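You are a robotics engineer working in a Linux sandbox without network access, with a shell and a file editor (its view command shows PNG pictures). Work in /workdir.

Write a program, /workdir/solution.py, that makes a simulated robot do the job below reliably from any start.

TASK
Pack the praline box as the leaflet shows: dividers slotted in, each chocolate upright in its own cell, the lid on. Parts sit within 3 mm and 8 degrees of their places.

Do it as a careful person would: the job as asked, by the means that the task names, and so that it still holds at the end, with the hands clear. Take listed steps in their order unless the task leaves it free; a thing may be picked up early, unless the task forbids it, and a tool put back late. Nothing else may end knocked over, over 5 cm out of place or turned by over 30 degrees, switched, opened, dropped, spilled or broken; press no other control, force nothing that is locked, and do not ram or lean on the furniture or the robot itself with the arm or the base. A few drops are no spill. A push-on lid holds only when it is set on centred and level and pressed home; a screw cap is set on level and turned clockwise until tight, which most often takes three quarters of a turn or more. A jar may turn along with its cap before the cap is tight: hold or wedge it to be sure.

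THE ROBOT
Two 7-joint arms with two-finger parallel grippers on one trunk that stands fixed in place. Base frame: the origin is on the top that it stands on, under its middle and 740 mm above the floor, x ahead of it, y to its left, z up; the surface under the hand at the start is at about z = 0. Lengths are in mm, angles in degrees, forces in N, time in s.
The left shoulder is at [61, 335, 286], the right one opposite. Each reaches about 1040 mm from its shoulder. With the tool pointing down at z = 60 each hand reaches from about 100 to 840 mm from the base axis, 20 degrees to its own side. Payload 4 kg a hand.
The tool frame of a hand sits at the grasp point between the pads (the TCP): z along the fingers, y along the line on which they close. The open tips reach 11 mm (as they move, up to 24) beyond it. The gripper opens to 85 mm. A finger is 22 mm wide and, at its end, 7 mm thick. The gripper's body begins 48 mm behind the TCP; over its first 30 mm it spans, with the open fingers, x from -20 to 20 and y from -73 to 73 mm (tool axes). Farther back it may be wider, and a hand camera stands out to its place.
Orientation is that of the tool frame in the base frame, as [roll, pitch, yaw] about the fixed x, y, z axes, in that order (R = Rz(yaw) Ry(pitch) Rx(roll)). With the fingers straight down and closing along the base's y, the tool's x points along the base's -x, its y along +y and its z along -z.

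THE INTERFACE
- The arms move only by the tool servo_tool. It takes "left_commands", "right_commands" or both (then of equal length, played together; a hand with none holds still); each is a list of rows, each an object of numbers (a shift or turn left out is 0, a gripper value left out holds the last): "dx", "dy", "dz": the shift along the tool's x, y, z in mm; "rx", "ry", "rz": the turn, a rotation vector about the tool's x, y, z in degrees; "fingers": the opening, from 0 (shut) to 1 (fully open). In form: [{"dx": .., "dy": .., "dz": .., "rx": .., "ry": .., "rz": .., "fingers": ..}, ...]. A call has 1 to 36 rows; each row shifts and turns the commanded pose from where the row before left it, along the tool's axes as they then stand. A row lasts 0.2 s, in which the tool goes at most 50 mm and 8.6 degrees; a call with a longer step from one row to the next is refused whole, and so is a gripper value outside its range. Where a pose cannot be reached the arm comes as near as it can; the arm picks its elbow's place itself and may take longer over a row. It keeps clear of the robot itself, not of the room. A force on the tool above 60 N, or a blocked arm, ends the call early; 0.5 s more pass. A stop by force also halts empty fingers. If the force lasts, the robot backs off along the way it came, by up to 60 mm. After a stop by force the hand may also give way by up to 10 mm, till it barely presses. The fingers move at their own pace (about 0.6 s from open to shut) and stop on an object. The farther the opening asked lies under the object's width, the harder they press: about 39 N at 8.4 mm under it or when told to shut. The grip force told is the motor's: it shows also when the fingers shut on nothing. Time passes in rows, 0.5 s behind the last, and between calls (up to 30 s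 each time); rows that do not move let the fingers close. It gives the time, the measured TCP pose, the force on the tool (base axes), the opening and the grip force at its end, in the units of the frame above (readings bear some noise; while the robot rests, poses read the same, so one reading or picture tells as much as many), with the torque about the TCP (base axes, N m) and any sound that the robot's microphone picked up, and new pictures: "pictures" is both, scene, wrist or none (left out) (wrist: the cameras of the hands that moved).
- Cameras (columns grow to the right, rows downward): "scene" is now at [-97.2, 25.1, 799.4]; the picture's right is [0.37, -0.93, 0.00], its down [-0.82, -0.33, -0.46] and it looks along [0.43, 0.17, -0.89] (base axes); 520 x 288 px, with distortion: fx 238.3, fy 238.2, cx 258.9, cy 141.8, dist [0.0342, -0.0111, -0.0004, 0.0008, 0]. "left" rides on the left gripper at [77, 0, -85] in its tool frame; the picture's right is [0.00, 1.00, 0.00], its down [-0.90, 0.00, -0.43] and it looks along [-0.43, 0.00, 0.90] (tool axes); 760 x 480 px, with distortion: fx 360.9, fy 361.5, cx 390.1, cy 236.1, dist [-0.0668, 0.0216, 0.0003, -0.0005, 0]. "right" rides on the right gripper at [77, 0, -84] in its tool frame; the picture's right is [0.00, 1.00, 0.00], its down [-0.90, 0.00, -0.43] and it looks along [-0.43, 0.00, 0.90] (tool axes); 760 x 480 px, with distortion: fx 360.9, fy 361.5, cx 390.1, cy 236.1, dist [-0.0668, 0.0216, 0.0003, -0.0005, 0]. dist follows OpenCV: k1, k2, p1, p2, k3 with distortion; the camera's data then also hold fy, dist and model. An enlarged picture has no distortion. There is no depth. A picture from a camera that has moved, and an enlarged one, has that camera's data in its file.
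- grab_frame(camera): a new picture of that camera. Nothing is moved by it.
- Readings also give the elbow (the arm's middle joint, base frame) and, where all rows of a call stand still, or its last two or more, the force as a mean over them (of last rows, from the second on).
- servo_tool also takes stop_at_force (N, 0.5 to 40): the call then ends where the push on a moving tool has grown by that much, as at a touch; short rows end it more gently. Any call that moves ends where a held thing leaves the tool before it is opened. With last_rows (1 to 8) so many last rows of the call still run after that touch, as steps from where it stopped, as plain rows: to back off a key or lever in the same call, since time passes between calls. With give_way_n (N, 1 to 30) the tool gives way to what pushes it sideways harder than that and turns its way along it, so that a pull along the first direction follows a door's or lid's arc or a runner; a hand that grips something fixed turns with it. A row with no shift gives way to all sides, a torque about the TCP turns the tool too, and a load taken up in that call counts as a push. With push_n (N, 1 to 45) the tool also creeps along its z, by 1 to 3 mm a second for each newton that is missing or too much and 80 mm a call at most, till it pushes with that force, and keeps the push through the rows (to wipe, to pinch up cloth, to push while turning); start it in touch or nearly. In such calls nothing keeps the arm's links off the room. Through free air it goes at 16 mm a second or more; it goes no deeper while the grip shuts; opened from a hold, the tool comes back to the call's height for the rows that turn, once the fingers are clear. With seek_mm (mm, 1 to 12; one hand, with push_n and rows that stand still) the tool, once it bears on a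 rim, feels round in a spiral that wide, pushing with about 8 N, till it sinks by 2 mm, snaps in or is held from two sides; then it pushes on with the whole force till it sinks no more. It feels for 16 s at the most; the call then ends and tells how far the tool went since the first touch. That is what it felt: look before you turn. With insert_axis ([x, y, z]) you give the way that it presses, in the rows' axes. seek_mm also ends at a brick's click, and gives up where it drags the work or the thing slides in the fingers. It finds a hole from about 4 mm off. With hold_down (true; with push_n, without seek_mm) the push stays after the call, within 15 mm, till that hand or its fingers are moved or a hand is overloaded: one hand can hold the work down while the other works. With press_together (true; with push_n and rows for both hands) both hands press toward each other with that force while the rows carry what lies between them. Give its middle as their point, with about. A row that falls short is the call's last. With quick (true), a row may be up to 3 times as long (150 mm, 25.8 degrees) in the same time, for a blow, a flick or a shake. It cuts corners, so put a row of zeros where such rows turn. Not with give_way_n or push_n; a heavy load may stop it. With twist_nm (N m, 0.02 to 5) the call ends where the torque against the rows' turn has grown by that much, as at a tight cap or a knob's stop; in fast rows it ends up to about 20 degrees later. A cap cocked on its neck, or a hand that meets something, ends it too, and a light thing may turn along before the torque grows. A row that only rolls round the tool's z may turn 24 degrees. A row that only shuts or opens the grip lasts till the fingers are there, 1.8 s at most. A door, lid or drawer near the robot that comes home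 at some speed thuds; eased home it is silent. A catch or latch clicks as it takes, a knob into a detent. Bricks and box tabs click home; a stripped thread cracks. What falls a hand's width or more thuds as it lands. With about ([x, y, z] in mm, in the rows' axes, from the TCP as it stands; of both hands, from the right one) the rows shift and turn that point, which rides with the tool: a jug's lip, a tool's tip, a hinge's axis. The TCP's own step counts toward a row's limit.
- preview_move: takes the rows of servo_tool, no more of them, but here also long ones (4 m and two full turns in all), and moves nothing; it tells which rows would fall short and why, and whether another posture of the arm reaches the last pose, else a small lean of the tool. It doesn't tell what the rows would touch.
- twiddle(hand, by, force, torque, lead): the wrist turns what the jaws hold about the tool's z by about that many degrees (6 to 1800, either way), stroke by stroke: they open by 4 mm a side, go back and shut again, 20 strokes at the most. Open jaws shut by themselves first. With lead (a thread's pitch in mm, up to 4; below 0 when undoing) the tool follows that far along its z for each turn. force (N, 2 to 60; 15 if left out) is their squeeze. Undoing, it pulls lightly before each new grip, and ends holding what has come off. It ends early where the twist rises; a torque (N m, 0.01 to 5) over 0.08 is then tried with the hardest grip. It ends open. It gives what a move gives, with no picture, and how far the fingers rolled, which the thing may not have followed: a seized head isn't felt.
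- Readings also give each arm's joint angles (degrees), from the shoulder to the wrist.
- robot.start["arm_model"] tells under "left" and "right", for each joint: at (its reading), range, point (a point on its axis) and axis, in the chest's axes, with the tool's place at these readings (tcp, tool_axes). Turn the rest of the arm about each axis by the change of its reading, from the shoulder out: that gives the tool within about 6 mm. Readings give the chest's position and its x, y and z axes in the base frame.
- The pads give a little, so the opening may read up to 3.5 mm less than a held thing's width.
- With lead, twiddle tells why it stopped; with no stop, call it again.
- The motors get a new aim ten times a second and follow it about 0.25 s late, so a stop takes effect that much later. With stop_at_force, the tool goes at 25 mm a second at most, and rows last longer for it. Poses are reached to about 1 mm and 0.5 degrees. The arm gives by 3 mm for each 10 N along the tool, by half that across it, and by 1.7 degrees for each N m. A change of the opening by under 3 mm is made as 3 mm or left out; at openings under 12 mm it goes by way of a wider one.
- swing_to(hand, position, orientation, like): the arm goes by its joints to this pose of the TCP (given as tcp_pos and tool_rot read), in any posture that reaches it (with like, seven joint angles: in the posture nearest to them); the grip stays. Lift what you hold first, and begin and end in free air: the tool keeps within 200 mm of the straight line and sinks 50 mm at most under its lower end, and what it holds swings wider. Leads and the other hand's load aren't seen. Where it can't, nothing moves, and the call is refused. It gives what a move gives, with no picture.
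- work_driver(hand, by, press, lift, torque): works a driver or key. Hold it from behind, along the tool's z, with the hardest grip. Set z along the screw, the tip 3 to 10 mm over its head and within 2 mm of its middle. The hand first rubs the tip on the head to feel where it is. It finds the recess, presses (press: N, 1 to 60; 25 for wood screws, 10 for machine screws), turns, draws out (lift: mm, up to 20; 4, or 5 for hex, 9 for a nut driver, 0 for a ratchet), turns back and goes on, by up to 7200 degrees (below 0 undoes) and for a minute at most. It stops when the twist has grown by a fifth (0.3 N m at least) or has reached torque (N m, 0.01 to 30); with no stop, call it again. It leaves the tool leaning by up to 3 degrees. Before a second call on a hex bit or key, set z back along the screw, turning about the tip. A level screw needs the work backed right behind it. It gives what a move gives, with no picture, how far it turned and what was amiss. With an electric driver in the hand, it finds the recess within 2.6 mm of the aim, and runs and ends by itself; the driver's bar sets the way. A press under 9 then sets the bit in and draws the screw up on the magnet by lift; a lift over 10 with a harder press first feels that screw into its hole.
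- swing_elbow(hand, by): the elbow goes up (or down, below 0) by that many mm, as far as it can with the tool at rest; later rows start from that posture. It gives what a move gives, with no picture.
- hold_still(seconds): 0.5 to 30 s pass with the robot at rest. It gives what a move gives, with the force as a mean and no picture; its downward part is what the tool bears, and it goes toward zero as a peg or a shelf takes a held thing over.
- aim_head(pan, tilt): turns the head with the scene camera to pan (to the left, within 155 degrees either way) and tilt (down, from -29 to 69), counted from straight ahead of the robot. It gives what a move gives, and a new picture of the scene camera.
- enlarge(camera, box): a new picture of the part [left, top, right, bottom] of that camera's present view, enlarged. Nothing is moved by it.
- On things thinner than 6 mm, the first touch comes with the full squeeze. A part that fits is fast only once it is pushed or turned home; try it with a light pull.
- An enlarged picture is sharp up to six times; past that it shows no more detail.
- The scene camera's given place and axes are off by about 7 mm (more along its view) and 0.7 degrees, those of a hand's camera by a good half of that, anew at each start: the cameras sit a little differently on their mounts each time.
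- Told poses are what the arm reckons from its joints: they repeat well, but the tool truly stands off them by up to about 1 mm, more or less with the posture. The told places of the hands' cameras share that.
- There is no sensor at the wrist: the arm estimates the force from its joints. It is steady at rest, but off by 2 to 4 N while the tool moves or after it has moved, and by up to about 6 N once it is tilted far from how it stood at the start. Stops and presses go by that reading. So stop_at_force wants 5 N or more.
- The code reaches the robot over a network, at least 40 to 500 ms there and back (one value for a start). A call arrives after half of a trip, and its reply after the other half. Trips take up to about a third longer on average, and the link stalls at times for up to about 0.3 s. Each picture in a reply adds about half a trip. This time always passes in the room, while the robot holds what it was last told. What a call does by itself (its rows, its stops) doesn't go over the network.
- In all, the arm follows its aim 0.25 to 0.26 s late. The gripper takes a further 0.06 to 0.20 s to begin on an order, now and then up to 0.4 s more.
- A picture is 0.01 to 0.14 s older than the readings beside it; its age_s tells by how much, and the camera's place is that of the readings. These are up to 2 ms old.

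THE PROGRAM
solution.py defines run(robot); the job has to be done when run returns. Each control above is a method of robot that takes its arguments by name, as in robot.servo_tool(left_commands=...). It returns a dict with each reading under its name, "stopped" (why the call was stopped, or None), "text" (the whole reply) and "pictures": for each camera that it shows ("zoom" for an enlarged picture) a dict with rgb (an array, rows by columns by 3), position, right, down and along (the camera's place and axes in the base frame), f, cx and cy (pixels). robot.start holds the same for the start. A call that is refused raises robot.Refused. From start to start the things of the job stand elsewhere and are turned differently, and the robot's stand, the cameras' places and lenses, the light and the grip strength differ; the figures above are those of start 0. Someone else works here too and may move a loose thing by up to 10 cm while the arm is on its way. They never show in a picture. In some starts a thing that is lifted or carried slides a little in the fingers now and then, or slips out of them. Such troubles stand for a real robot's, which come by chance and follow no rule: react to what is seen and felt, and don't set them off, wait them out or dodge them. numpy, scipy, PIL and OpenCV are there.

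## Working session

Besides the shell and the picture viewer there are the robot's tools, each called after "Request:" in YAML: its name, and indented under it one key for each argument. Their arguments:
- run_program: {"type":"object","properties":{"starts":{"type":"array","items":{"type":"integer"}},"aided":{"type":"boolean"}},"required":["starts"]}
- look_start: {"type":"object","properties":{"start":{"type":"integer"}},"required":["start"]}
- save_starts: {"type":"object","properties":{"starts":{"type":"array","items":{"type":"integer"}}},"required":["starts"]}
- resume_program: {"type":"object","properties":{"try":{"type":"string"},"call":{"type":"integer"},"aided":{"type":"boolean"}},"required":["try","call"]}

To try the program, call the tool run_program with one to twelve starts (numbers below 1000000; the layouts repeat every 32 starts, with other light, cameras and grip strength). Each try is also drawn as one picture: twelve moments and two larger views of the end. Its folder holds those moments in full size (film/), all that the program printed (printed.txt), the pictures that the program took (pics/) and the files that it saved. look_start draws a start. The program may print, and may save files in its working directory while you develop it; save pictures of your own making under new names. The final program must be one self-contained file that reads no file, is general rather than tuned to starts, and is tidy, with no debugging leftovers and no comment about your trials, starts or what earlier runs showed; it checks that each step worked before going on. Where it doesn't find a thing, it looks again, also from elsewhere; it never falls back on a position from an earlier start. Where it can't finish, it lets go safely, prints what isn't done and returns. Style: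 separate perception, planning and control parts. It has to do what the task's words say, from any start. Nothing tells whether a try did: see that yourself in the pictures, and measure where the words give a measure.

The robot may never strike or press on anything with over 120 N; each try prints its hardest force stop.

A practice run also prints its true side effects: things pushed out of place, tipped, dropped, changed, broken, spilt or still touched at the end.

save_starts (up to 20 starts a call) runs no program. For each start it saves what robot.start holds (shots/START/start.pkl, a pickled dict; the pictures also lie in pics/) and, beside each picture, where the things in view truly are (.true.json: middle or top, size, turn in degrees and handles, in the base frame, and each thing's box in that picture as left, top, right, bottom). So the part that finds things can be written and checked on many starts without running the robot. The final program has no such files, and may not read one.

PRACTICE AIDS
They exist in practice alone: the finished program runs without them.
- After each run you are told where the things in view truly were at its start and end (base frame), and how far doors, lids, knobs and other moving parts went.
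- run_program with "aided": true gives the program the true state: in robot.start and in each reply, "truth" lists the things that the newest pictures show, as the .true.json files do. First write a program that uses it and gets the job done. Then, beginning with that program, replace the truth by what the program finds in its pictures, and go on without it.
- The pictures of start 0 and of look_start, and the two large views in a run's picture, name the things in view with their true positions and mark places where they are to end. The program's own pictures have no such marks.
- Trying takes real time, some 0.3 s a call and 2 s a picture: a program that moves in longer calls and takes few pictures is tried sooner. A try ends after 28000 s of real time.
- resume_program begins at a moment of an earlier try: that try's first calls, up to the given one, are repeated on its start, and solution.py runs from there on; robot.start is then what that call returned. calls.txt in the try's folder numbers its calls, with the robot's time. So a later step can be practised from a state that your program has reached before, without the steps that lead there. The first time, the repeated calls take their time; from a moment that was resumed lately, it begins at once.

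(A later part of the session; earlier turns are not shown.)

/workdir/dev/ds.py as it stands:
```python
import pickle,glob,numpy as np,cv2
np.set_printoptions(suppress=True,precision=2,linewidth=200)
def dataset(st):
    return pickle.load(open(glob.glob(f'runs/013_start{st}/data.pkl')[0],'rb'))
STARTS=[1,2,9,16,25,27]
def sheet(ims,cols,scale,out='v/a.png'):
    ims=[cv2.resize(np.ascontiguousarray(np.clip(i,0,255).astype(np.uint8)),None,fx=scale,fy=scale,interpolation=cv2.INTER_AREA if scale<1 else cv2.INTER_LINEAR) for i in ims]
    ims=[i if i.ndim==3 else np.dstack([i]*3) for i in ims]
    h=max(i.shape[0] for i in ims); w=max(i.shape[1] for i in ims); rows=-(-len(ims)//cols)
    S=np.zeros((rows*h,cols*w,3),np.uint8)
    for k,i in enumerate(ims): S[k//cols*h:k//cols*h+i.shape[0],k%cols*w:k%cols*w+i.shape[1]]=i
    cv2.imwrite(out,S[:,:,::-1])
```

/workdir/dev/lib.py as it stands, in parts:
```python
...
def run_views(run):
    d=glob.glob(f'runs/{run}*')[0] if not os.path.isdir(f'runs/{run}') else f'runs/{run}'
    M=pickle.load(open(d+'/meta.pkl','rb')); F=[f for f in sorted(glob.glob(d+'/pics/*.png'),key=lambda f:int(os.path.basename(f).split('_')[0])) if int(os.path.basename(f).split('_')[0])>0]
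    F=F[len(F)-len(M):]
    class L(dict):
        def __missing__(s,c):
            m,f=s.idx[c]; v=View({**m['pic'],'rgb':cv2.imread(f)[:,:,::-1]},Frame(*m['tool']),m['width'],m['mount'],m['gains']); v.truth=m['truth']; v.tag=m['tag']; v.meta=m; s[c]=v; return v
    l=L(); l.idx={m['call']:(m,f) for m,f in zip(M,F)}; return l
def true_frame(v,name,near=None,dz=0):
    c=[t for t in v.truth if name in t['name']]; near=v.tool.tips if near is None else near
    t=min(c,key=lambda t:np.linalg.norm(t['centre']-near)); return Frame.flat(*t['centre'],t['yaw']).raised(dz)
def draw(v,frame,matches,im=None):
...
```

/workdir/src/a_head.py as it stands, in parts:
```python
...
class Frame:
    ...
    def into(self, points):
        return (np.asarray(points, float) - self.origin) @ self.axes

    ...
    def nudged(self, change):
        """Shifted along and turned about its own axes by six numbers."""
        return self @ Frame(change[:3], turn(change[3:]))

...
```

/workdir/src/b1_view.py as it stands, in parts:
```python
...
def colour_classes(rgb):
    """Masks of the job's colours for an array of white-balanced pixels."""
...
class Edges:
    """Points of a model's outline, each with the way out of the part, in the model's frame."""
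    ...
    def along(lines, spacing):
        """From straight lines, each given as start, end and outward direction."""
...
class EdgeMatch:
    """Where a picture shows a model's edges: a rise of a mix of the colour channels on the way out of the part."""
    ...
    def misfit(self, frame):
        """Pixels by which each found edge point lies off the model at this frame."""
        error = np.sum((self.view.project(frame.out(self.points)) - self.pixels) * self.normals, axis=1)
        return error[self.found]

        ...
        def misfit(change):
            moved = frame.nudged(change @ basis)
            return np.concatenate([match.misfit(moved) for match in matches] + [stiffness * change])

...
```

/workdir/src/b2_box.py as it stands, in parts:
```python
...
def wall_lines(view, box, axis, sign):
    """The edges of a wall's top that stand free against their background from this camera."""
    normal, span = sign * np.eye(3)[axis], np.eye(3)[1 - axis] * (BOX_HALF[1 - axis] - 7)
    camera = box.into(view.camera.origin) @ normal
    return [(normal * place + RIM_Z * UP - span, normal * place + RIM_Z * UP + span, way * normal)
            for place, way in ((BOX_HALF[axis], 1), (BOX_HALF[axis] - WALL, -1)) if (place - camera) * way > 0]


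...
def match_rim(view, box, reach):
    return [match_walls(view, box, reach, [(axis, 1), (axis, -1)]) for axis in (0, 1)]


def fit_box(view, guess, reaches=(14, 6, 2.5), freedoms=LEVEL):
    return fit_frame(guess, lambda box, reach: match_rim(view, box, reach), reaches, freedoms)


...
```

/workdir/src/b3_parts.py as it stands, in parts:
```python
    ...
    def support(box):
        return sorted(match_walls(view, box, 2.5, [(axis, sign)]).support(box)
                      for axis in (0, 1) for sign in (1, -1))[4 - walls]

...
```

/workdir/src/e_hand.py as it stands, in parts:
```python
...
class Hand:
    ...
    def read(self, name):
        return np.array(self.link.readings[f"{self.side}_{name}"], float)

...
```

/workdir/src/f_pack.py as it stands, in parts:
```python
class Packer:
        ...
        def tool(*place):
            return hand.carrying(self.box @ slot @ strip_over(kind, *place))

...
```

```bash
cd /workdir; grep -v -e ' ends ' -e ' lag ' runs/015_start18/log.txt | cut -c1-200
```

```text
[29 65] SHORT right [3.97 0.34] None [  70.3   34.5    3.1   96.    13.9   54.9 -117.8] [  68.52   34.91    0.     96.19   16.16   54.83 -119.88]
[44 80] calib right 6 [ 3.09  0.88 -4.39 -0.37 -0.7   0.27] (326.0 34.8 0.0 | 0.0 0.0 -0.0) 0.95
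[44 80] plan long right 0.01 [ 0.    0.   10.26] 89.9 5.0 90.0
[47 85]   part (202.7 350.6 13.0 | 0.0 0.0 90.4) TRUE 202 350 22 y-90 t0
[50 90]   grip 2.3 17.4 (-1.9 -0.2 33.2 | -179.8 -5.1 0.1) [ 0.2  1.  -1.4]
[53 94]   box (-0.1 0.2 0.0 | 0.0 0.0 -0.0) 0.94 TRUE 325 35 34 y-90 t0
[53 94]   held (-0.2 -1.1 -0.0 | 0.0 0.0 0.1) 0.1 2.3 TRUE 338 22 72 y-90 t1
[56 98]   box (-0.2 0.7 0.0 | 0.0 0.0 -0.1) 0.88
[56 98]   held (0.2 0.4 0.0 | 0.0 0.0 0.2) -0.02 2.3 TRUE 348 35 54 y-90 t1
[56 98]   in along -0.36 lat 0.12 -0.76 z 45.5 pitch -0.10 [ 1.3  2.3 -2.5]
[58 102]   down along -0.46 lat -0.22 0.15 z 21.8 pitch -0.10 [2.  0.4 0.5]
[61 104] END long TRUE 347 35 31 y-90 t0 TRUE 325 35 34 y-90 t0
[61 104] plan long right 0.02 [ 0.    0.   10.26] 90.32 5.0 90.0
[63 107]   part (236.0 350.8 13.0 | 0.0 0.0 90.3) TRUE 235 351 22 y-90 t0
[66 112]   grip 2.3 17.2 (-2.9 -0.1 33.1 | 180.0 -5.0 0.2) [ 0.   1.7 -1.1]
[69 116]   box (-0.1 -0.4 0.0 | 0.0 0.0 0.0) 0.97 TRUE 325 35 34 y-90 t0
[69 116]   held (0.0 -0.9 0.0 | 0.0 0.0 0.1) 0.46 2.3 TRUE 313 22 71 y-90 t1
[72 120]   box (-0.0 0.0 0.0 | 0.0 0.0 0.0) 0.9
[72 120]   held (0.0 -0.1 0.0 | 0.0 0.0 0.1) 0.52 2.3 TRUE 303 35 54 y-90 t1
[72 120]   in along 0.03 lat -0.14 0.04 z 44.5 pitch 0.10 [ 1.6  1.5 -2.7]
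[74 124]   down along -0.37 lat -0.44 -0.26 z 21.9 pitch 0.10 [ 1.6 -0.1 -1.8]
[77 126] END long TRUE 303 35 31 y-90 t0 TRUE 325 35 34 y-90 t0
[77 126] plan short right 0.07 [ 0.    0.   11.21] 89.9 10.0 0.0
[79 129]   part (269.4 351.0 13.0 | 0.0 0.0 90.3) TRUE 269 351 22 y-90 t0
[82 134]   grip 2.3 17.6 (-4.6 0.3 33.0 | -179.9 -9.8 0.0) [ 1.2  0.8 -1.1]
[85 138]   box (0.7 -1.0 0.0 | 0.0 0.0 -0.1) 0.7 TRUE 325 35 34 y-90 t0
[85 138]   held (1.9 -0.4 0.0 | -0.0 0.0 -0.0) 0.08 2.3 TRUE 314 49 71 y180 t0
[88 142]   box (-0.3 0.4 0.0 | 0.0 0.0 0.1) 0.76
[88 142]   held (-0.7 0.7 0.0 | 0.0 0.0 -0.1) 0.35 2.3 TRUE 325 59 54 y180 t0
[88 142]   in along -0.05 lat -0.51 0.04 z 44.5 pitch -0.00 [ 0.2  2.  -1.7]
[90 146]   down along 0.21 lat -0.23 0.28 z 21.9 pitch 0.10 [0.1 1.7 1.5]
[93 148] END short TRUE 325 59 31 y-180 t0 TRUE 325 35 34 y-90 t0
[93 148] plan short right 0.07 [ 0.    0.   11.21] 89.9 10.0 0.0
[95 152]   part (302.3 351.2 13.0 | 0.0 0.0 90.3) TRUE 302 351 22 y-90 t0
[98 157]   grip 2.3 17.0 (-3.8 -0.2 34.2 | 180.0 -9.9 0.2) [-0.1  0.7 -2.9]
[101 162]   box (0.6 0.0 0.0 | 0.0 0.0 -0.2) 0.41 TRUE 325 35 34 y-90 t0
[105 168]   box (0.8 -0.1 0.0 | 0.0 0.0 -0.2) 0.53 TRUE 325 35 34 y-90 t0
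[105 168]   held (1.6 -0.5 0.0 | 0.0 0.0 0.1) 0.48 2.3 TRUE 315 20 70 y-180 t0
[108 172]   box (0.0 -0.3 0.0 | 0.0 0.0 0.2) 0.57
[108 172]   held (-0.5 0.0 0.0 | 0.0 0.0 -0.1) 0.05 2.3 TRUE 326 11 54 y180 t0
[108 172]   in along 0.38 lat 0.34 0.50 z 44.6 pitch -0.10 [-0.2  1.1 -1. ]
[110 176]   down along 0.40 lat 0.09 0.46 z 22.0 pitch 0.10 [-0.3  0.8  1.7]
[113 178] END short TRUE 326 11 31 y-180 t0 TRUE 326 35 34 y-90 t0
[113 178] plan foil right 0.1 [ 0.  0. 13.] 0.0 0.0 0.0
[115 182]   part (366.5 -367.8 4.0 | 0.0 0.0 0.0) TRUE 366 -368 16 y56 t0
[118 187]   grip 26.1 14.0 (0.8 0.3 36.2 | 180.0 0.0 0.1) [ 1.9  0.8 -1. ]
[121 192]   box (-0.1 0.1 0.0 | 0.0 0.0 0.1) 0.9 TRUE 326 35 34 y-90 t0
[121 192]   held (2.9 1.2 -0.0 | 0.0 0.0 0.0) 0.35 26.1 TRUE 326 35 92 y56 t0
[123 195]   down False (1.3 0.6 5.5 | 0.1 0.0 -0.0) 26.1 [ 0.1  1.  -0.6]
[127 199]   box (0.2 0.0 0.0 | 0.0 0.0 -0.0) 1.0 TRUE 326 35 34 y-90 t0
[127 199] END foil [0. 0.] [1.46 0.6  0.  ] 1.0 foil TRUE 327 35 34 y54 t0 [326.89  34.4   22.  ]
[127 199] plan hazelnut right 0.0 [ 0.  0. 13.] 150.0 0.0 42.0
[130 207]   part (406.3 -213.2 4.0 | 0.0 0.0 150.0) TRUE 405 -213 16 y96 t0
[133 212]   grip 27.3 22.5 (-0.3 0.1 36.6 | 180.0 0.3 -0.1) [ 0.3  1.2 -2.3]
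[137 220]   box (-0.5 0.3 0.0 | 0.0 0.0 -0.0) 0.54 TRUE 326 35 34 y-90 t0
[137 220]   held (1.2 0.0 0.0 | 0.0 0.0 0.0) 0.79 27.3 TRUE 328 35 92 y-12 t0
[139 224]   down False (-0.5 -0.4 5.4 | 0.1 -0.0 0.1) 27.3 [ 0.3  2.  -2.3]
[143 227]   box (0.0 0.1 0.0 | 0.0 0.0 -0.0) 0.96 TRUE 326 35 34 y-90 t0
[143 227] END hazelnut [0. 1.] [2.   0.18 0.  ] 0.98 hazelnut TRUE 328 83 34 y-10 t0 [326.45  83.25  22.  ]
[143 227] plan hazelnut right 0.04 [ 0.  0. 13.] 60.0 0.0 42.0
[145 230]   part (385.8 -290.4 4.0 | 0.0 0.0 60.0) TRUE 385 -290 16 y16 t0
[148 235]   grip 26.7 19.7 (-0.4 0.1 35.8 | -179.9 -0.1 -0.1) [-0.2  1.3 -1.7]
[151 239]   box (0.2 0.1 0.0 | 0.0 0.0 0.0) 0.57 TRUE 326 35 34 y-90 t0
[151 239]   held (0.4 0.0 0.0 | 0.0 0.0 0.0) 0.76 26.7 TRUE 327 34 91 y-2 t0
[154 244]   down False (0.1 -0.6 6.3 | 0.0 0.1 -0.2) 26.7 [ 2.5 -0.3 -3.3]
[158 248]   box (0.0 -0.7 0.0 | 0.0 0.0 0.0) 0.8 TRUE 326 34 34 y-90 t0
[158 248] END hazelnut [ 0. -1.] [ 1.4  -0.01  0.  ] 0.79 hazelnut TRUE 327 -14 34 y-4 t0 [326.65 -14.12  22.  ]
[173 274] calib left 6 [ 3.97  0.22 -2.27  0.15  0.52 -0.12] (325.5 35.4 0.0 | 0.0 0.0 0.0) 0.94
[173 274] plan pistachio left 0.03 [ 0.  0. 13.] -120.0 0.0 0.0
[175 280]   part (220.5 -329.6 4.0 | 0.0 0.0 -120.0) TRUE 220 -331 16 y176 t0
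[178 285]   grip 27.3 22.0 (-0.0 -0.5 35.9 | 179.8 -0.1 -0.2) [ 0.   1.3 -1.1]
[181 290]   box (-0.0 -0.0 0.0 | 0.0 0.0 -0.0) 0.92 TRUE 326 34 34 y-90 t0
[181 290]   held (0.8 0.1 -0.0 | 0.0 0.0 0.0) 0.46 27.3 TRUE 327 35 91 y-64 t0
[183 294]   down False (0.1 -0.0 5.9 | 0.0 0.2 0.2) 27.3 [-1.7  0.4  0.2]
[187 298]   box (0.2 -0.3 0.0 | 0.0 0.0 0.0) 0.76 TRUE 326 34 34 y-90 t0
[187 298] END pistachio [1. 0.] [ 1.48 -0.09  0.  ] 0.9 pistachio TRUE 372 34 34 y-65 t0 [370.07  35.06  22.  ]
[187 298] plan pistachio left 0.19 [ 0.  0. 13.] -60.0 5.0 180.0
[189 302]   part (287.9 -346.8 4.0 | 0.0 0.0 -60.0) TRUE 288 -348 16 y-64 t0
[192 307]   grip 26.7 21.2 (-1.7 -0.0 36.2 | -179.8 -4.9 -0.0) [-0.7  0.9 -1.3]
[195 313]   box (-0.2 -0.1 0.0 | 0.0 0.0 0.0) 0.75 TRUE 326 34 34 y-90 t0
[195 313]   held (0.4 -0.1 -0.0 | 0.0 0.0 0.0) 0.88 26.7 TRUE 325 35 91 y176 t0
[197 317]   down False (-0.8 0.4 6.2 | 0.1 -0.1 0.0) 26.7 [0.4 1.2 2. ]
[202 324]   box (0.2 0.5 0.0 | 0.0 0.0 0.0) 0.98 TRUE 326 34 34 y-90 t0
[202 324] END pistachio [-1.  0.] [ 0.96 -0.26  0.  ] 0.98 pistachio TRUE 282 34 34 y174 t0 [281.22  35.5   22.  ]
[202 324] plan white left 0.0 [ 0.  0. 13.] 0.0 0.0 42.0
[204 330]   part (239.8 -252.4 4.0 | 0.0 0.0 0.0) TRUE 240 -253 16 y136 t0
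[207 336]   grip 24.9 11.8 (0.3 0.0 36.0 | -179.9 -0.1 0.1) [-1.6 -1.   2.2]
[211 341]   box (0.2 -0.3 0.0 | 0.0 0.0 -0.0) 0.82 TRUE 326 34 34 y-90 t0
[211 341]   held (-0.0 1.6 -0.0 | 0.0 0.0 0.0) 0.21 24.9 TRUE 326 35 91 y178 t0
[213 345]   down False (-0.4 -0.6 5.6 | -0.1 0.1 -0.1) 24.9 [-0.8 -0.4  0.6]
[217 349]   box (0.5 0.1 0.0 | 0.0 0.0 -0.0) 0.69 TRUE 326 34 34 y-90 t0
[217 349] END white [1. 1.] [ 0.5 -0.5  0. ] 0.88 white TRUE 371 82 34 y177 t0 [370.72  83.78  22.  ]
[217 349] plan white left 0.0 [ 0.  0. 13.] 0.0 0.0 42.0
[220 353]   part (307.4 -269.8 4.0 | 0.0 0.0 0.0) TRUE 308 -271 16 y-24 t0
[223 359]   grip 25.5 14.5 (0.4 0.2 36.2 | 179.9 -0.2 0.1) [-2.  -0.7 -1.4]
[226 363]   box (-0.7 -0.1 0.0 | 0.0 0.0 0.0) 0.71 TRUE 326 34 34 y-90 t0
[226 363]   held (-2.2 2.0 0.0 | 0.0 0.0 0.0) 0.28 25.5 TRUE 326 35 91 y18 t0
[228 367]   down False (0.0 0.1 5.3 | -0.0 0.0 -0.2) 25.5 [-1.2 -0.2 -0.1]
[232 371]   box (0.2 -0.3 0.0 | 0.0 0.0 -0.0) 0.97 TRUE 326 34 34 y-90 t0
[232 371] END white [-1. -1.] [0.02 0.57 0.  ] 0.9 white TRUE 281 -14 34 y20 t0 [281.4  -13.35  22.  ]
[232 371] plan cherry left 0.0 [ 0.  0. 13.] 0.0 0.0 42.0
[234 373]   part (258.9 -175.0 4.0 | 0.0 0.0 0.0) TRUE 259 -176 16 y-144 t0
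[237 379]   grip 25.5 13.4 (0.1 -0.3 36.6 | 179.9 -0.1 0.2) [-1.7  1.5  0.2]
[240 382]   box (0.0 0.3 0.0 | 0.0 0.0 0.0) 0.68 TRUE 326 34 34 y-90 t0
[240 382]   held (-0.0 2.2 0.0 | 0.0 0.0 0.0) 0.27 25.5 TRUE 326 35 91 y-102 t0
[242 386]   down False (-0.3 -0.1 5.1 | -0.1 0.1 -0.0) 25.5 [-1.5  0.2  0.2]
[246 390]   box (0.2 -0.2 0.0 | 0.0 0.0 0.0) 0.83 TRUE 326 34 34 y-90 t0
[246 390] END cherry [ 1. -1.] [0.74 0.07 0.  ] 0.96 cherry TRUE 371 -14 34 y-100 t0 [370.5  -13.26  22.  ]
[246 390] plan cherry left 0.0 [ 0.  0. 13.] 0.0 0.0 42.0
[248 392]   part (326.6 -191.8 4.0 | 0.0 0.0 0.0) TRUE 327 -193 16 y-104 t0
[251 398]   grip 25.2 13.9 (-0.5 0.2 36.2 | 180.0 0.0 -0.2) [0.3 0.4 0.3]
[254 402]   box (-0.3 0.2 0.0 | 0.0 0.0 0.0) 0.7 TRUE 326 34 34 y-90 t0
[254 402]   held (-0.3 3.4 0.0 | 0.0 0.0 0.0) 0.3 25.2 TRUE 326 35 91 y-62 t0
[256 405]   down False (-0.8 0.3 5.7 | 0.0 0.1 -0.0) 25.2 [-2.8  0.1 -0.1]
[260 410]   box (0.6 0.2 0.0 | 0.0 0.0 0.0) 0.98 TRUE 326 34 34 y-90 t0
[260 410] END cherry [-1.  1.] [0.41 0.57 0.  ] 0.94 cherry TRUE 282 83 34 y-63 t0 [281.88  83.82  22.  ]
[260 410] plan lid left 0.09 [ 0.    0.   21.96] -179.89 5.0 0.0
[262 415]   part (404.6 352.6 20.0 | 0.0 0.0 -179.6) TRUE 405 352 38 y-90 t0
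[265 420]   grip 15.9 22.8 (0.4 -2.1 45.2 | 179.9 -5.1 89.9) [ 0.8 -1.5 -1.3]
[268 429]   held (0.7 1.5 1.8 | -0.5 -0.2 -0.1) 0.72 box (-0.8 -0.4 0.0 | 0.0 0.0 -0.1) 0.97 TRUE 361 21 79 y90 t0
[270 431]   held (0.7 1.0 1.9 | -0.6 -0.3 -0.1) 0.85 box (-0.6 -0.3 0.0 | 0.0 0.0 -0.1) 0.97 TRUE 292 21 78 y90 t0
[273 436]   down False (-1.3 -0.8 33.7 | 0.1 0.1 -0.1) [-2.8  1.3  4. ]
[274 439]   push (-0.9 -1.1 32.6 | 0.1 -0.1 -0.1) [-6.3  1.9 25.2] time: 439.4
left_tcp_pos: [325.8, 32.2, 77.8]
left_tool_rot: [179.8, -5.2, 89.9]
left_ft_force: [-6.3, 1.9, 25.2]
left_mean force: [-5.86, 2.16, 23.13]
left_ft_torque: [0.02, 0.03, 0.03]
left_grip_width: 15.9
left_grasp_force: 22.6
left_joint angles: [39.0, 34.8, -16.7, 109.3, 18.9, 42.7, -157.7]
left_elbow: [249.1, 184.2, 632.1]
right_tcp_pos: [200.5, -660.0, 343.7]
right_tool_rot: [180.0, 0.1, -60.1]
right_ft_force: [3.5, 0.4, -1.5]
right_mean force: [3.46, 0.37, -1.55]
right_ft_torque: [-0.11, 0.98, 0.04]
right_grip_width: 31.6
right_grasp_force: 0.1
right_joint angles: [-9.7, 11.4, 70.2, 94.1, -10.7, 82.3, 20.9]
right_elbow: [146.0, -354.0, 697.1]
left joints allow a turn about the tool's z of: [360.0, -100.0]
chest position: [-0.2, -0.0, 285.6]
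chest axes: [[1.0, 0.0, 0.0003], [0.0, 1.0, 0.0], [-0.0003, 0.0, 1.0]]
head pan, tilt: [5.6, 60.5]
[278 444] SHORT left [11.12  0.1 ] None [  37.5   28.9  -18.2  106.3   15.3   51.2 -153.9] [  50.91   26.41    0.    105.84    4.38   51.73 -143.63]
[279 444] END lid TRUE 326 35 52 y90 t0 TRUE 326 35 34 y-90 t0
```

```bash
cd /workdir; grep -v -e ' ends ' -e ' lag ' -e '^[a-z]' -e ' part ' runs/015_start7/log.txt | awk '!/ box / || /held/' | cut -c1-170 | head -75;  echo; grep -v -e ' ends ' -e ' lag ' -e '^[a-z]' runs/015_start2/log.txt | sed -n '/plan foil/,$p' | cut -c1-170 | head -20
```

```text
[31 69] SHORT right [3.45 0.32] None [  67.6   31.2    2.2  103.    15.    51.6 -120.7] [  66.01   31.54    0.    102.99   16.71   51.79 -122.09]
[46 84] calib right 6 [ 2.08  1.98  2.25 -0.06  0.35  0.78] (324.6 -14.1 0.0 | 0.0 0.0 -0.1) 0.95
[46 84] plan long right 0.02 [ 0.    0.   10.26] 95.22 5.0 90.0
[52 96]   grip 2.3 36.2 (-2.4 0.3 32.9 | -179.7 -4.9 0.0) [ 0.5  0.1 -0.7]
[53 96] SETBACK long it slipped out of the fingers
[57 101] plan long right 0.01 [ 0.    0.   10.26] 95.24 5.0 90.0
[59 103] SHORT right [158.82  19.85] None [85.2 35.6 14.2 68.5 -9.9 62.8  6.5] [76.95 55.87  0.   55.09 -1.74 64.3  18.98]
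[66 112]   grip 2.3 36.2 (-2.3 -0.7 33.5 | 179.7 -4.9 -0.0) [-0.2  0.2 -2.4]
[69 117]   held (-0.0 -0.5 0.0 | 0.0 0.0 -0.1) 0.39 2.3 TRUE 314 -27 72 y-90 t0
[73 122]   held (-0.1 0.1 0.0 | 0.0 0.0 -0.1) 0.21 2.3 TRUE 303 -15 55 y-90 t0
[73 122]   in along -0.25 lat -0.16 0.17 z 45.9 pitch 0.10 [ 0.5  0.3 -3. ]
[75 126]   down along -0.31 lat -0.66 -0.33 z 22.0 pitch 0.00 [ 1.5 -0.5  1.1]
[78 128] END long TRUE 303 -14 31 y-90 t1 TRUE 325 -14 34 y-90 t0
[78 128] plan short right 0.01 [ 0.    0.   10.26] 94.56 5.0 0.0
[83 137]   grip 2.3 36.5 (-2.2 -0.5 33.2 | -179.9 -4.7 0.2) [ 0.4 -1.  -1.2]
[86 142]   held (-2.0 0.2 0.0 | 0.0 0.0 0.2) 0.46 2.3 TRUE 312 0 71 y-180 t0
[89 145]   held (0.2 0.0 0.0 | 0.0 0.0 -0.1) 0.75 2.3 TRUE 326 9 54 y180 t0
[89 145]   in along 0.35 lat -0.17 0.30 z 44.4 pitch 0.00 [-0.1  1.5 -1.3]
[91 149]   down along 0.35 lat -0.30 0.15 z 21.7 pitch -0.00 [0.3 0.2 3.5]
[94 152] END short TRUE 326 9 31 y180 t0 TRUE 326 -15 34 y-90 t0
[94 152] plan short right 0.01 [ 0.    0.   10.26] 94.78 5.0 0.0
[99 161]   grip 2.3 36.5 (-2.1 0.5 33.3 | 179.8 -4.9 0.1) [ 1.   0.9 -0.8]
[110 177]   held (-1.9 1.1 -0.0 | -0.0 0.0 0.0) 0.39 2.3 TRUE 312 -29 70 y180 t0
[113 181]   held (0.1 0.2 0.0 | 0.0 0.0 -0.0) 0.37 2.3 TRUE 326 -39 54 y180 t0
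[113 181]   in along 0.27 lat -0.27 -0.12 z 44.4 pitch 0.00 [-0.8  0.5 -0.6]
[115 185]   down along -0.83 lat -0.57 -0.42 z 21.8 pitch 0.00 [0.3 0.3 0.4]
[118 188] END short TRUE 325 -40 31 y180 t0 TRUE 326 -15 34 y-90 t0
[118 188] plan foil right 0.01 [ 0.  0. 13.] -120.0 0.0 0.0
[123 198]   grip 23.6 11.9 (0.0 -0.9 36.6 | 180.0 -0.1 0.0) [0.6 1.3 1.4]
[127 206]   held (2.9 2.8 0.0 | 0.0 0.0 0.0) 0.22 23.6 TRUE 325 -15 92 y-166 t0
[129 210]   down False (-0.6 -0.1 5.7 | -0.0 0.1 -0.1) 23.6 [1.3 0.6 0.5]
[137 220] END foil [0. 0.] [0.44 0.23 0.  ] 0.65 foil TRUE 326 -15 34 y-165 t0 [324.97 -13.93  22.  ]
[137 220] plan hazelnut right 0.04 [ 0.  0. 13.] -120.0 0.0 42.0
[142 230]   grip 27.0 31.9 (0.1 -0.3 36.8 | 179.7 0.0 0.3) [-0.4  0.3 -0.5]
[145 236]   held (-0.2 -0.0 -0.0 | 0.0 0.0 0.0) 0.75 27.0 TRUE 325 -13 91 y-85 t0
[147 240]   down False (-0.1 -0.2 4.5 | -0.0 0.2 -0.1) 27.0 [1.  0.7 0.7]
[151 244] END hazelnut [0. 1.] [0.41 0.46 0.  ] 0.81 hazelnut TRUE 326 35 34 y-87 t0 [325.18  34.99  22.  ]
[151 244] plan hazelnut right 0.05 [ 0.  0. 13.] 60.0 0.0 42.0
[156 253]   grip 27.4 40.1 (0.3 -0.4 35.5 | -179.8 0.4 0.1) [ 0.8  1.  -0.3]
[159 257]   held (-0.9 1.8 -0.0 | 0.0 0.0 0.0) 0.71 27.4 TRUE 325 -13 91 y15 t0
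[161 261]   down False (0.4 -0.4 6.1 | 0.2 0.3 -0.1) 27.4 [ 0.9 -0.9 -0.9]
[165 264] END hazelnut [ 0. -1.] [0.62 1.19 0.  ] 0.81 hazelnut TRUE 326 -61 34 y17 t0 [324.98 -61.73  22.  ]
[165 264] plan pistachio right 0.12 [ 0.  0. 13.] -30.0 -5.0 0.0
[170 273]   grip 26.2 31.0 (2.2 0.4 35.7 | 179.7 5.2 -0.1) [ 0.6  0.7 -0.6]
[173 278]   held (-0.6 0.9 0.0 | 0.0 0.0 0.0) 0.47 26.2 TRUE 326 -12 92 y-16 t0
[175 281]   down False (0.6 -0.0 6.5 | 0.1 -0.1 0.2) 26.2 [-1.   1.4 -1.2]
[179 286] END pistachio [1. 0.] [2.27 1.27 0.  ] 0.83 pistachio TRUE 372 -13 34 y-15 t0 [369.02 -13.45  22.  ]
[179 286] plan pistachio right 0.36 [ 0.  0. 13.] -30.0 -15.0 0.0
[184 295]   grip 26.2 34.7 (6.0 -0.1 35.6 | 179.8 15.0 0.0) [ 1.5 -0.3  1.1]
[187 300]   held (-0.6 0.2 0.0 | 0.0 0.0 0.0) 0.76 26.2 TRUE 326 -13 91 y-137 t0
[189 304]   down False (-0.2 -0.5 8.5 | 0.1 0.0 -0.3) 26.2 [ 0.8  1.8 -1. ]
[193 308] END pistachio [-1.  0.] [2.08 0.51 0.  ] 0.69 pistachio TRUE 283 -14 34 y-135 t0 [280.26 -13.42  22.  ]
[209 336] calib left 6 [-2.2   0.71 -4.98  0.3  -0.19  0.19] (324.7 -14.5 0.0 | 0.0 0.0 -0.0) 0.95
[209 336] plan white left 0.1 [ 0.  0. 13.] -90.0 5.0 42.0
[215 349]   grip 23.9 12.7 (-0.8 0.9 36.2 | 179.9 -5.1 0.4) [-0.1 -0.8  0.5]
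[218 356]   held (0.1 3.7 -0.0 | 0.0 0.0 0.0) 0.34 23.9 TRUE 324 -14 91 y-75 t0
[220 360]   down False (-0.9 0.1 6.7 | 0.2 0.1 -0.1) 23.9 [-0.3 -1.1 -1. ]
[224 364] END white [1. 1.] [-1.6 -0.8  0. ] 0.69 white TRUE 368 34 34 y-74 t0 [369.18  33.9   22.  ]
[240 395] plan white right 0.21 [ 0.  0. 13.] 0.0 -10.0 42.0
[245 403]   grip 23.6 19.2 (3.7 0.6 35.5 | -179.9 10.1 0.1) [ 0.1  0.8 -1.3]
[248 408]   held (5.8 0.0 -0.0 | 0.0 0.0 0.0) 0.5 23.9 TRUE 326 -13 92 y34 t0
[250 413]   down False (-0.0 0.9 8.4 | 0.0 -0.1 -0.1) 23.9 [0.2 0.9 1.1]
[254 417] END white [-1. -1.] [-0.04  2.28  0.  ] 0.44 white TRUE 281 -60 34 y30 t0 [280.52 -61.71  22.  ]
[255 423] plan cherry left 0.12 [ 0.  0. 13.] 0.0 0.0 42.0
[264 442]   grip 23.6 12.1 (-1.0 -0.1 35.1 | 180.0 0.2 -0.1) [-0.8 -0.7 -0.4]
[268 447]   held (-0.4 -1.2 0.0 | 0.0 0.0 0.0) 0.52 23.6 TRUE 325 -12 90 y-85 t0
[270 451]   down False (-0.2 0.6 5.9 | 0.1 -0.1 0.1) 23.6 [-0.8 -0.1 -0.3]
[288 481] END cherry [ 1. -1.] [0.64 0.67 0.  ] 0.62 cherry TRUE 370 -62 34 y-87 t0 [369.01 -63.61  22.  ]
[288 481] plan cherry left 0.0 [ 0.  0. 13.] 0.0 0.0 42.0
[293 489]   grip 24.3 16.3 (0.5 0.7 35.9 | 180.0 -0.1 -0.2) [-0.7 -0.7 -0.8]
[297 494]   held (0.5 3.3 -0.0 | 0.0 0.0 0.0) 0.33 24.3 TRUE 326 -13 92 y-45 t0
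[299 498]   down False (0.3 0.2 6.0 | 0.2 0.1 0.1) 24.3 [ 0.5 -0.9 -0.1]
[303 502] END cherry [-1.  1.] [0.64 1.38 0.  ] 0.58 cherry TRUE 281 36 34 y-43 t0 [280.12  33.8   22.  ]
[303 502] plan lid left 0.02 [ 0.    0.   21.96] 4.86 5.0 0.0
[308 510]   grip 16.0 41.5 (0.5 -1.7 45.6 | 180.0 -5.1 89.8) [ 0.9 -0.1 -1.3]

[140 216] plan foil right 0.05 [ 0.  0. 13.] 0.0 0.0 155.0
[143 220]   part (379.3 -637.3 4.0 | 0.0 0.0 0.0) TRUE 380 -638 16 y64 t0
[146 225]   grip 25.4 15.5 (0.1 -0.1 36.6 | 180.0 0.1 0.1) [-0.1  0.1  2.3]
[150 233]   box (-0.6 0.3 0.0 | 0.0 0.0 -0.1) 0.47 TRUE 326 -214 34 y-90 t0
[155 245]   box (-0.5 0.2 0.0 | 0.0 0.0 -0.0) 0.37 TRUE 326 -214 34 y-90 t0
[159 255]   box (-1.0 0.1 0.0 | 0.0 0.0 -0.1) 0.47 TRUE 326 -214 34 y-90 t0
[163 265]   box (-0.3 0.2 0.0 | 0.0 0.0 -0.0) 0.32 TRUE 326 -214 34 y-90 t0
[165 269] SETBACK foil the box is not where it was
[169 275]    ODD foil bonbon [275.0, -207.0, 36.0] 7.0 114
[248 402] SETBACK foil it is not to be seen
```

```bash
cd /workdir; grep -e END -e SHORT -e NOT -e SETB -e ' down along' -e calib -e push runs/015_start1/log.txt runs/015_start2/log.txt -h | cut -c1-150; grep -A8 'plan lid' runs/015_start1/log.txt | cut -c1-170
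```

```text
[41 87] calib left 6 [  3.91  -0.33 -11.82   0.27  -0.3    0.38] (275.1 234.4 0.0 | 0.0 0.0 -0.1) 0.95
[54 120]   down along -0.27 lat 0.12 -0.41 z 21.8 pitch -0.10 [1.3 1.7 1. ]
[57 122] END long TRUE 297 233 31 y90 t0 TRUE 275 234 34 y-90 t0
[71 152]   down along -0.92 lat -0.08 0.18 z 35.6 pitch -0.00 [1.6 3.  1.5]
[73 157]   down along 0.18 lat 0.52 0.78 z 21.9 pitch -0.00 [1.3 0.5 3. ]
[76 159] END long TRUE 253 231 31 y90 t0 TRUE 275 232 34 y-90 t0
[90 190]   down along -1.12 lat 0.22 0.52 z 22.1 pitch 0.00 [-0.9 -0.2  2.1]
[93 193] END short TRUE 276 256 31 y-180 t0 TRUE 276 232 34 y-90 t0
[106 219]   down along -0.87 lat -0.47 0.20 z 21.9 pitch -0.10 [1.1 1.1 3.3]
[109 221] END short TRUE 277 208 31 y-180 t1 TRUE 276 232 34 y-90 t0
[125 254] calib right 6 [-0.73 -0.14  1.53 -0.34  0.22  0.29] (277.8 232.6 0.0 | 0.0 0.0 0.1) 0.97
[142 286] END foil [0. 0.] [2.64 1.1  0.  ] 0.98 foil TRUE 276 233 34 y20 t0 [275.03 232.36  22.  ]
[157 312] END hazelnut [0. 1.] [ 0.04 -0.12  0.  ] 0.79 hazelnut TRUE 276 281 34 y87 t0 [276.75 282.15  22.  ]
[171 336] END hazelnut [ 0. -1.] [0.91 0.23 0.  ] 0.88 hazelnut TRUE 277 185 34 y166 t0 [277.18 185.05  22.  ]
[187 365] END pistachio [1. 0.] [0.79 0.59 0.  ] 0.73 pistachio TRUE 321 234 34 y110 t0 [321.66 233.68  22.  ]
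[203 395] END pistachio [-1.  0.] [1.43 1.79 0.  ] 0.77 pistachio TRUE 233 235 34 y139 t0 [232.86 234.    22.  ]
[218 423] END white [1. 1.] [0.39 1.12 0.  ] 0.48 white TRUE 321 283 34 y-68 t0 [322.49 282.72  22.  ]
[232 450] END white [-1. -1.] [1.39 0.88 0.  ] 0.85 white TRUE 234 186 34 y148 t0 [233.46 185.57  22.  ]
[247 476] END cherry [ 1. -1.] [-0.21  0.27  0.  ] 0.92 cherry TRUE 320 186 34 y-33 t0 [322.19 186.07  22.  ]
[261 500] END cherry [-1.  1.] [1.61 0.47 0.  ] 0.98 cherry TRUE 233 283 34 y-76 t0 [233.24 282.89  22.  ]
[288 563]   push (-0.2 0.1 33.0 | 0.0 -0.1 -179.9) [-2.7 -0.3 24.5] time: 563.1
[292 569] SHORT left [7.47 0.27] None [ 17.5  16.7 -27.  130.6  25.3  48.1  26.5] [ 39.97  13.48   0.   130.44  15.86  47.01  37.79]
[293 569] END lid TRUE 277 234 52 y90 t0 TRUE 276 234 34 y-90 t0
[30 51] calib right 6 [-3.48  1.18 -6.21 -0.42  0.03  0.22] (325.0 -214.1 0.0 | 0.0 0.0 -0.0) 0.9
[51 84]   down along 0.10 lat 1.16 1.41 z 22.2 pitch -0.00 [0.2 1.  2. ]
[54 86] END long TRUE 348 -216 31 y90 t0 TRUE 326 -216 34 y-90 t0
[72 119]   down along -0.78 lat 0.57 0.61 z 21.7 pitch -0.00 [0.2 2.  6.4]
[75 121] END long TRUE 304 -215 31 y90 t0 TRUE 326 -215 34 y-90 t0
[102 163]   down along 0.19 lat 1.35 0.92 z 22.1 pitch 0.00 [0.  0.7 3.4]
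[105 165] END short TRUE 326 -190 31 y-180 t1 TRUE 326 -214 34 y-90 t0
[124 193]   down along -0.24 lat 0.48 0.52 z 21.9 pitch 0.00 [0.4 1.8 4.6]
[127 195] END short TRUE 326 -238 31 y-180 t0 TRUE 326 -214 34 y-90 t0
[165 269] SETBACK foil the box is not where it was
[248 402] SETBACK foil it is not to be seen
[273 531] plan lid left 0.45 [ 0.    0.   23.85] -20.24 -15.0 180.0
[275 536]   part (300.3 554.7 20.0 | 0.0 0.0 -20.3) TRUE 300 555 38 y-110 t0
[278 542]   grip 16.0 38.2 (0.3 5.8 46.4 | -179.8 15.1 90.2) [0.2 1.6 2.3]
[281 550]   held (0.2 1.7 2.5 | 0.3 0.9 -0.6) 0.66 box (-2.1 -1.1 0.0 | 0.0 0.0 -0.0) 0.18 TRUE 242 249 78 y90 t0
[284 554]   held (2.1 0.7 1.5 | -0.7 -0.0 -0.0) 0.66 box (-2.4 -1.1 0.0 | 0.0 0.0 -0.0) 0.34 TRUE 312 249 78 y90 t0
[287 560]   down False (-0.5 0.3 33.5 | 0.0 0.0 -179.9) [0.5 1.5 8.5]
[288 563]   push (-0.2 0.1 33.0 | 0.0 -0.1 -179.9) [-2.7 -0.3 24.5] time: 563.1
left_tcp_pos: [277.2, 228.8, 79.4]
left_tool_rot: [-179.9, 15.1, -89.7]
```

```bash
cd /workdir; grep -A8 'plan lid' runs/015_start7/log.txt | cut -c1-170; tail -2 runs/015_start7/log.txt; grep -E '^ *(29|30|31|53|59)[: ]' runs/015_start7/calls.txt | cut -c1-300; cat > /tmp/a.py <<'E'
exec(open('dev/lib.py').read())
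ims=[]
for run,cs in (('015_start2',(150,163)),('015_start18',(101,137))):
    V=run_views(run)
    for c in cs:
        v=V[c]; b=true_frame(v,'praline box',dz=-34).nudged([0,0,0,0,0,90]); b,s=fit_box(v,b); M=match_rim(v,b,2.5)
        print(c,[(m.support(b).round(2),m.visible.sum(),m.found.sum(),len(m.found),np.percentile(abs(m.misfit(b)),[50,90])) for m in M])
        im=draw(v,b,M); e=cv2.Canny(v.free*255,50,100)>0; im[e]=(255,0,255); ims.append(im[:400,130:660])
sheet(ims,2,1.4)
E
python3 /tmp/a.py
```

```text
[303 502] plan lid left 0.02 [ 0.    0.   21.96] 4.86 5.0 0.0
[305 505]   part (369.1 336.0 20.0 | 0.0 0.0 4.9) TRUE 370 337 38 y-85 t0
[308 510]   grip 16.0 41.5 (0.5 -1.7 45.6 | 180.0 -5.1 89.8) [ 0.9 -0.1 -1.3]
[309 511] lag left [1.62 0.11] []
[312 516]   held (-0.3 0.2 -4.9 | -0.6 0.4 -0.4) 0.77 box (-0.1 -0.1 0.0 | 0.0 0.0 0.0) 0.94 TRUE 360 -29 72 y-90 t0
[314 518]   held (0.1 0.2 -9.1 | -1.1 -0.4 -0.1) 0.85 box (0.1 -0.2 0.0 | 0.0 0.0 -0.0) 0.97 TRUE 290 -29 68 y-90 t0
[315 520] lag left [8.93 0.77] []
[316 521] SHORT left [8.46 0.73] None [  63.5   34.2   13.   100.6   -6.4   50.1 -137.9] [  54.71   34.42    0.    101.05    3.95   48.74 -147.06]
[318 522]   down True (-4.0 -5.2 60.8 | -0.4 0.5 0.1) [-2.2 -0.3  0.9]
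[323 530] SHORT left [13.09  0.1 ] None [  63.9   31.9   13.7   99.4   -5.9   53.5 -138. ] [  55.04   30.71    0.     97.92    2.79   55.53 -146.43]
[324 530] END lid TRUE 318 -22 67 y-90 t9 TRUE 327 -13 34 y-90 t0
29 61.0 s swing_elbow
30 67.4 s servo_tool
31 68.6 s servo_tool
53 96.5 s servo_tool
59 103.4 s servo_tool
150 [(np.float64(0.47), np.int64(94), np.int64(47), 111, array([0.1 , 0.27])), (np.float64(0.98), np.int64(55), np.int64(54), 68, array([0.2 , 0.32]))]
163 [(np.float64(0.32), np.int64(57), np.int64(20), 74, array([0.09, 0.35])), (np.float64(0.98), np.int64(55), np.int64(54), 68, array([0.04, 0.12]))]
101 [(np.float64(0.41), np.int64(37), np.int64(15), 74, array([0.17, 0.52])), (np.float64(0.98), np.int64(57), np.int64(57), 68, array([0.09, 0.2 ]))]
137 [(np.float64(0.54), np.int64(61), np.int64(35), 74, array([0.28, 0.92])), (np.float64(0.96), np.int64(53), np.int64(51), 68, array([0.14, 0.35]))]
```

View /workdir/v/a.png

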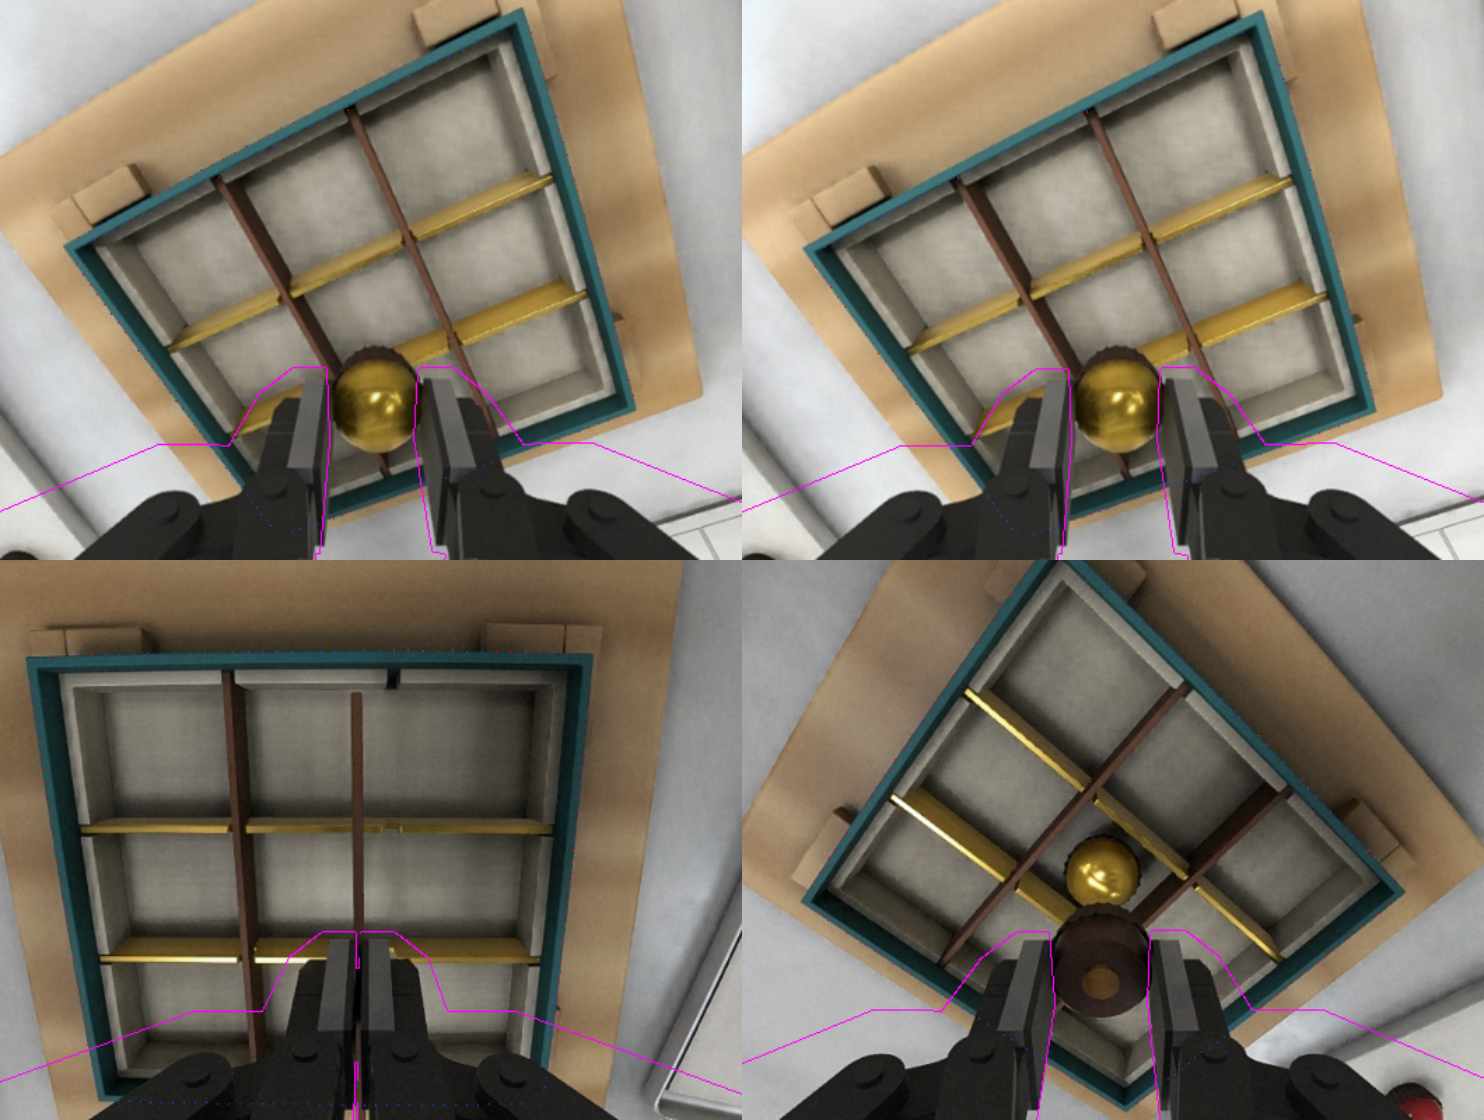

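```bash
cd /workdir; cat > /tmp/a.py <<'E'
exec(open('dev/lib.py').read())
old_match=match_walls
def lt2(before,after):
    return colour_classes(before)["teal"] & (after[...,0]*before[...,1] > 1.25*before[...,0]*after[...,1])
def mk(mix,bias):
    def f(view, box, reach, walls):
        edges = Edges.along([line for wall in walls for line in wall_lines(view, box, *wall)], 4.0)
        return EdgeMatch(view, box, edges, reach, np.array(mix), lt2, bias=bias)
    return f
R={}
VV=[]
for run in ('015_start2','015_start18','015_start7','015_start1'):
    V=run_views(run)
    VV+=[V[c] for c,(m,f) in V.idx.items() if m['tag'] in('over_box','insert_strip') and any('praline box' in t['name'] for t in m['truth'])]
for name,f in (('old',old_match),('r',mk([1,0,0],.2)),('a',mk([1,-.25,-.25],.1)),('b',mk([1,-.4,-.4],0)),('c',mk([1.5,-.6,-.4],0))):
    match_walls=f; o=[]
    for v in VV:
        b=true_frame(v,'praline box',dz=-34).nudged([0,0,0,0,0,90]); b,s=fit_box(v,b); r=np.concatenate([m.misfit(b) for m in match_rim(v,b,2.5)])
        e=v.tool.into(b.origin); o.append([s,np.median(r),np.median(abs(r)),*e[:2]])
    o=R[name]=np.array(o); d=o[:,3:]-R['old'][:,3:]
    print(name,len(o),'support pct',np.percentile(o[:,0],[0,3,10,25,50]),'res',o[:,1].mean().round(2),o[:,2].mean().round(2),'d',d.mean(0),d.std(0),abs(d).max(0))
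E
python3 /tmp/a.py
```

```text
old 112 support pct [0.3  0.38 0.48 0.57 0.8 ] res -0.12 0.18 d [0. 0.] [0. 0.] [0. 0.]
r 112 support pct [0.3  0.54 0.76 0.86 0.92] res -0.14 0.2 d [0.07 0.03] [0.28 0.08] [2.78 0.47]
a 112 support pct [0.3  0.52 0.76 0.9  0.96] res -0.15 0.19 d [0.04 0.01] [0.27 0.06] [2.74 0.34]
b 112 support pct [0.3  0.52 0.59 0.91 0.98] res -0.17 0.19 d [0.04 0.  ] [0.27 0.06] [2.71 0.31]
c 112 support pct [0.3  0.52 0.58 0.9  0.97] res -0.18 0.2 d [0.04 0.01] [0.26 0.06] [2.69 0.32]
```

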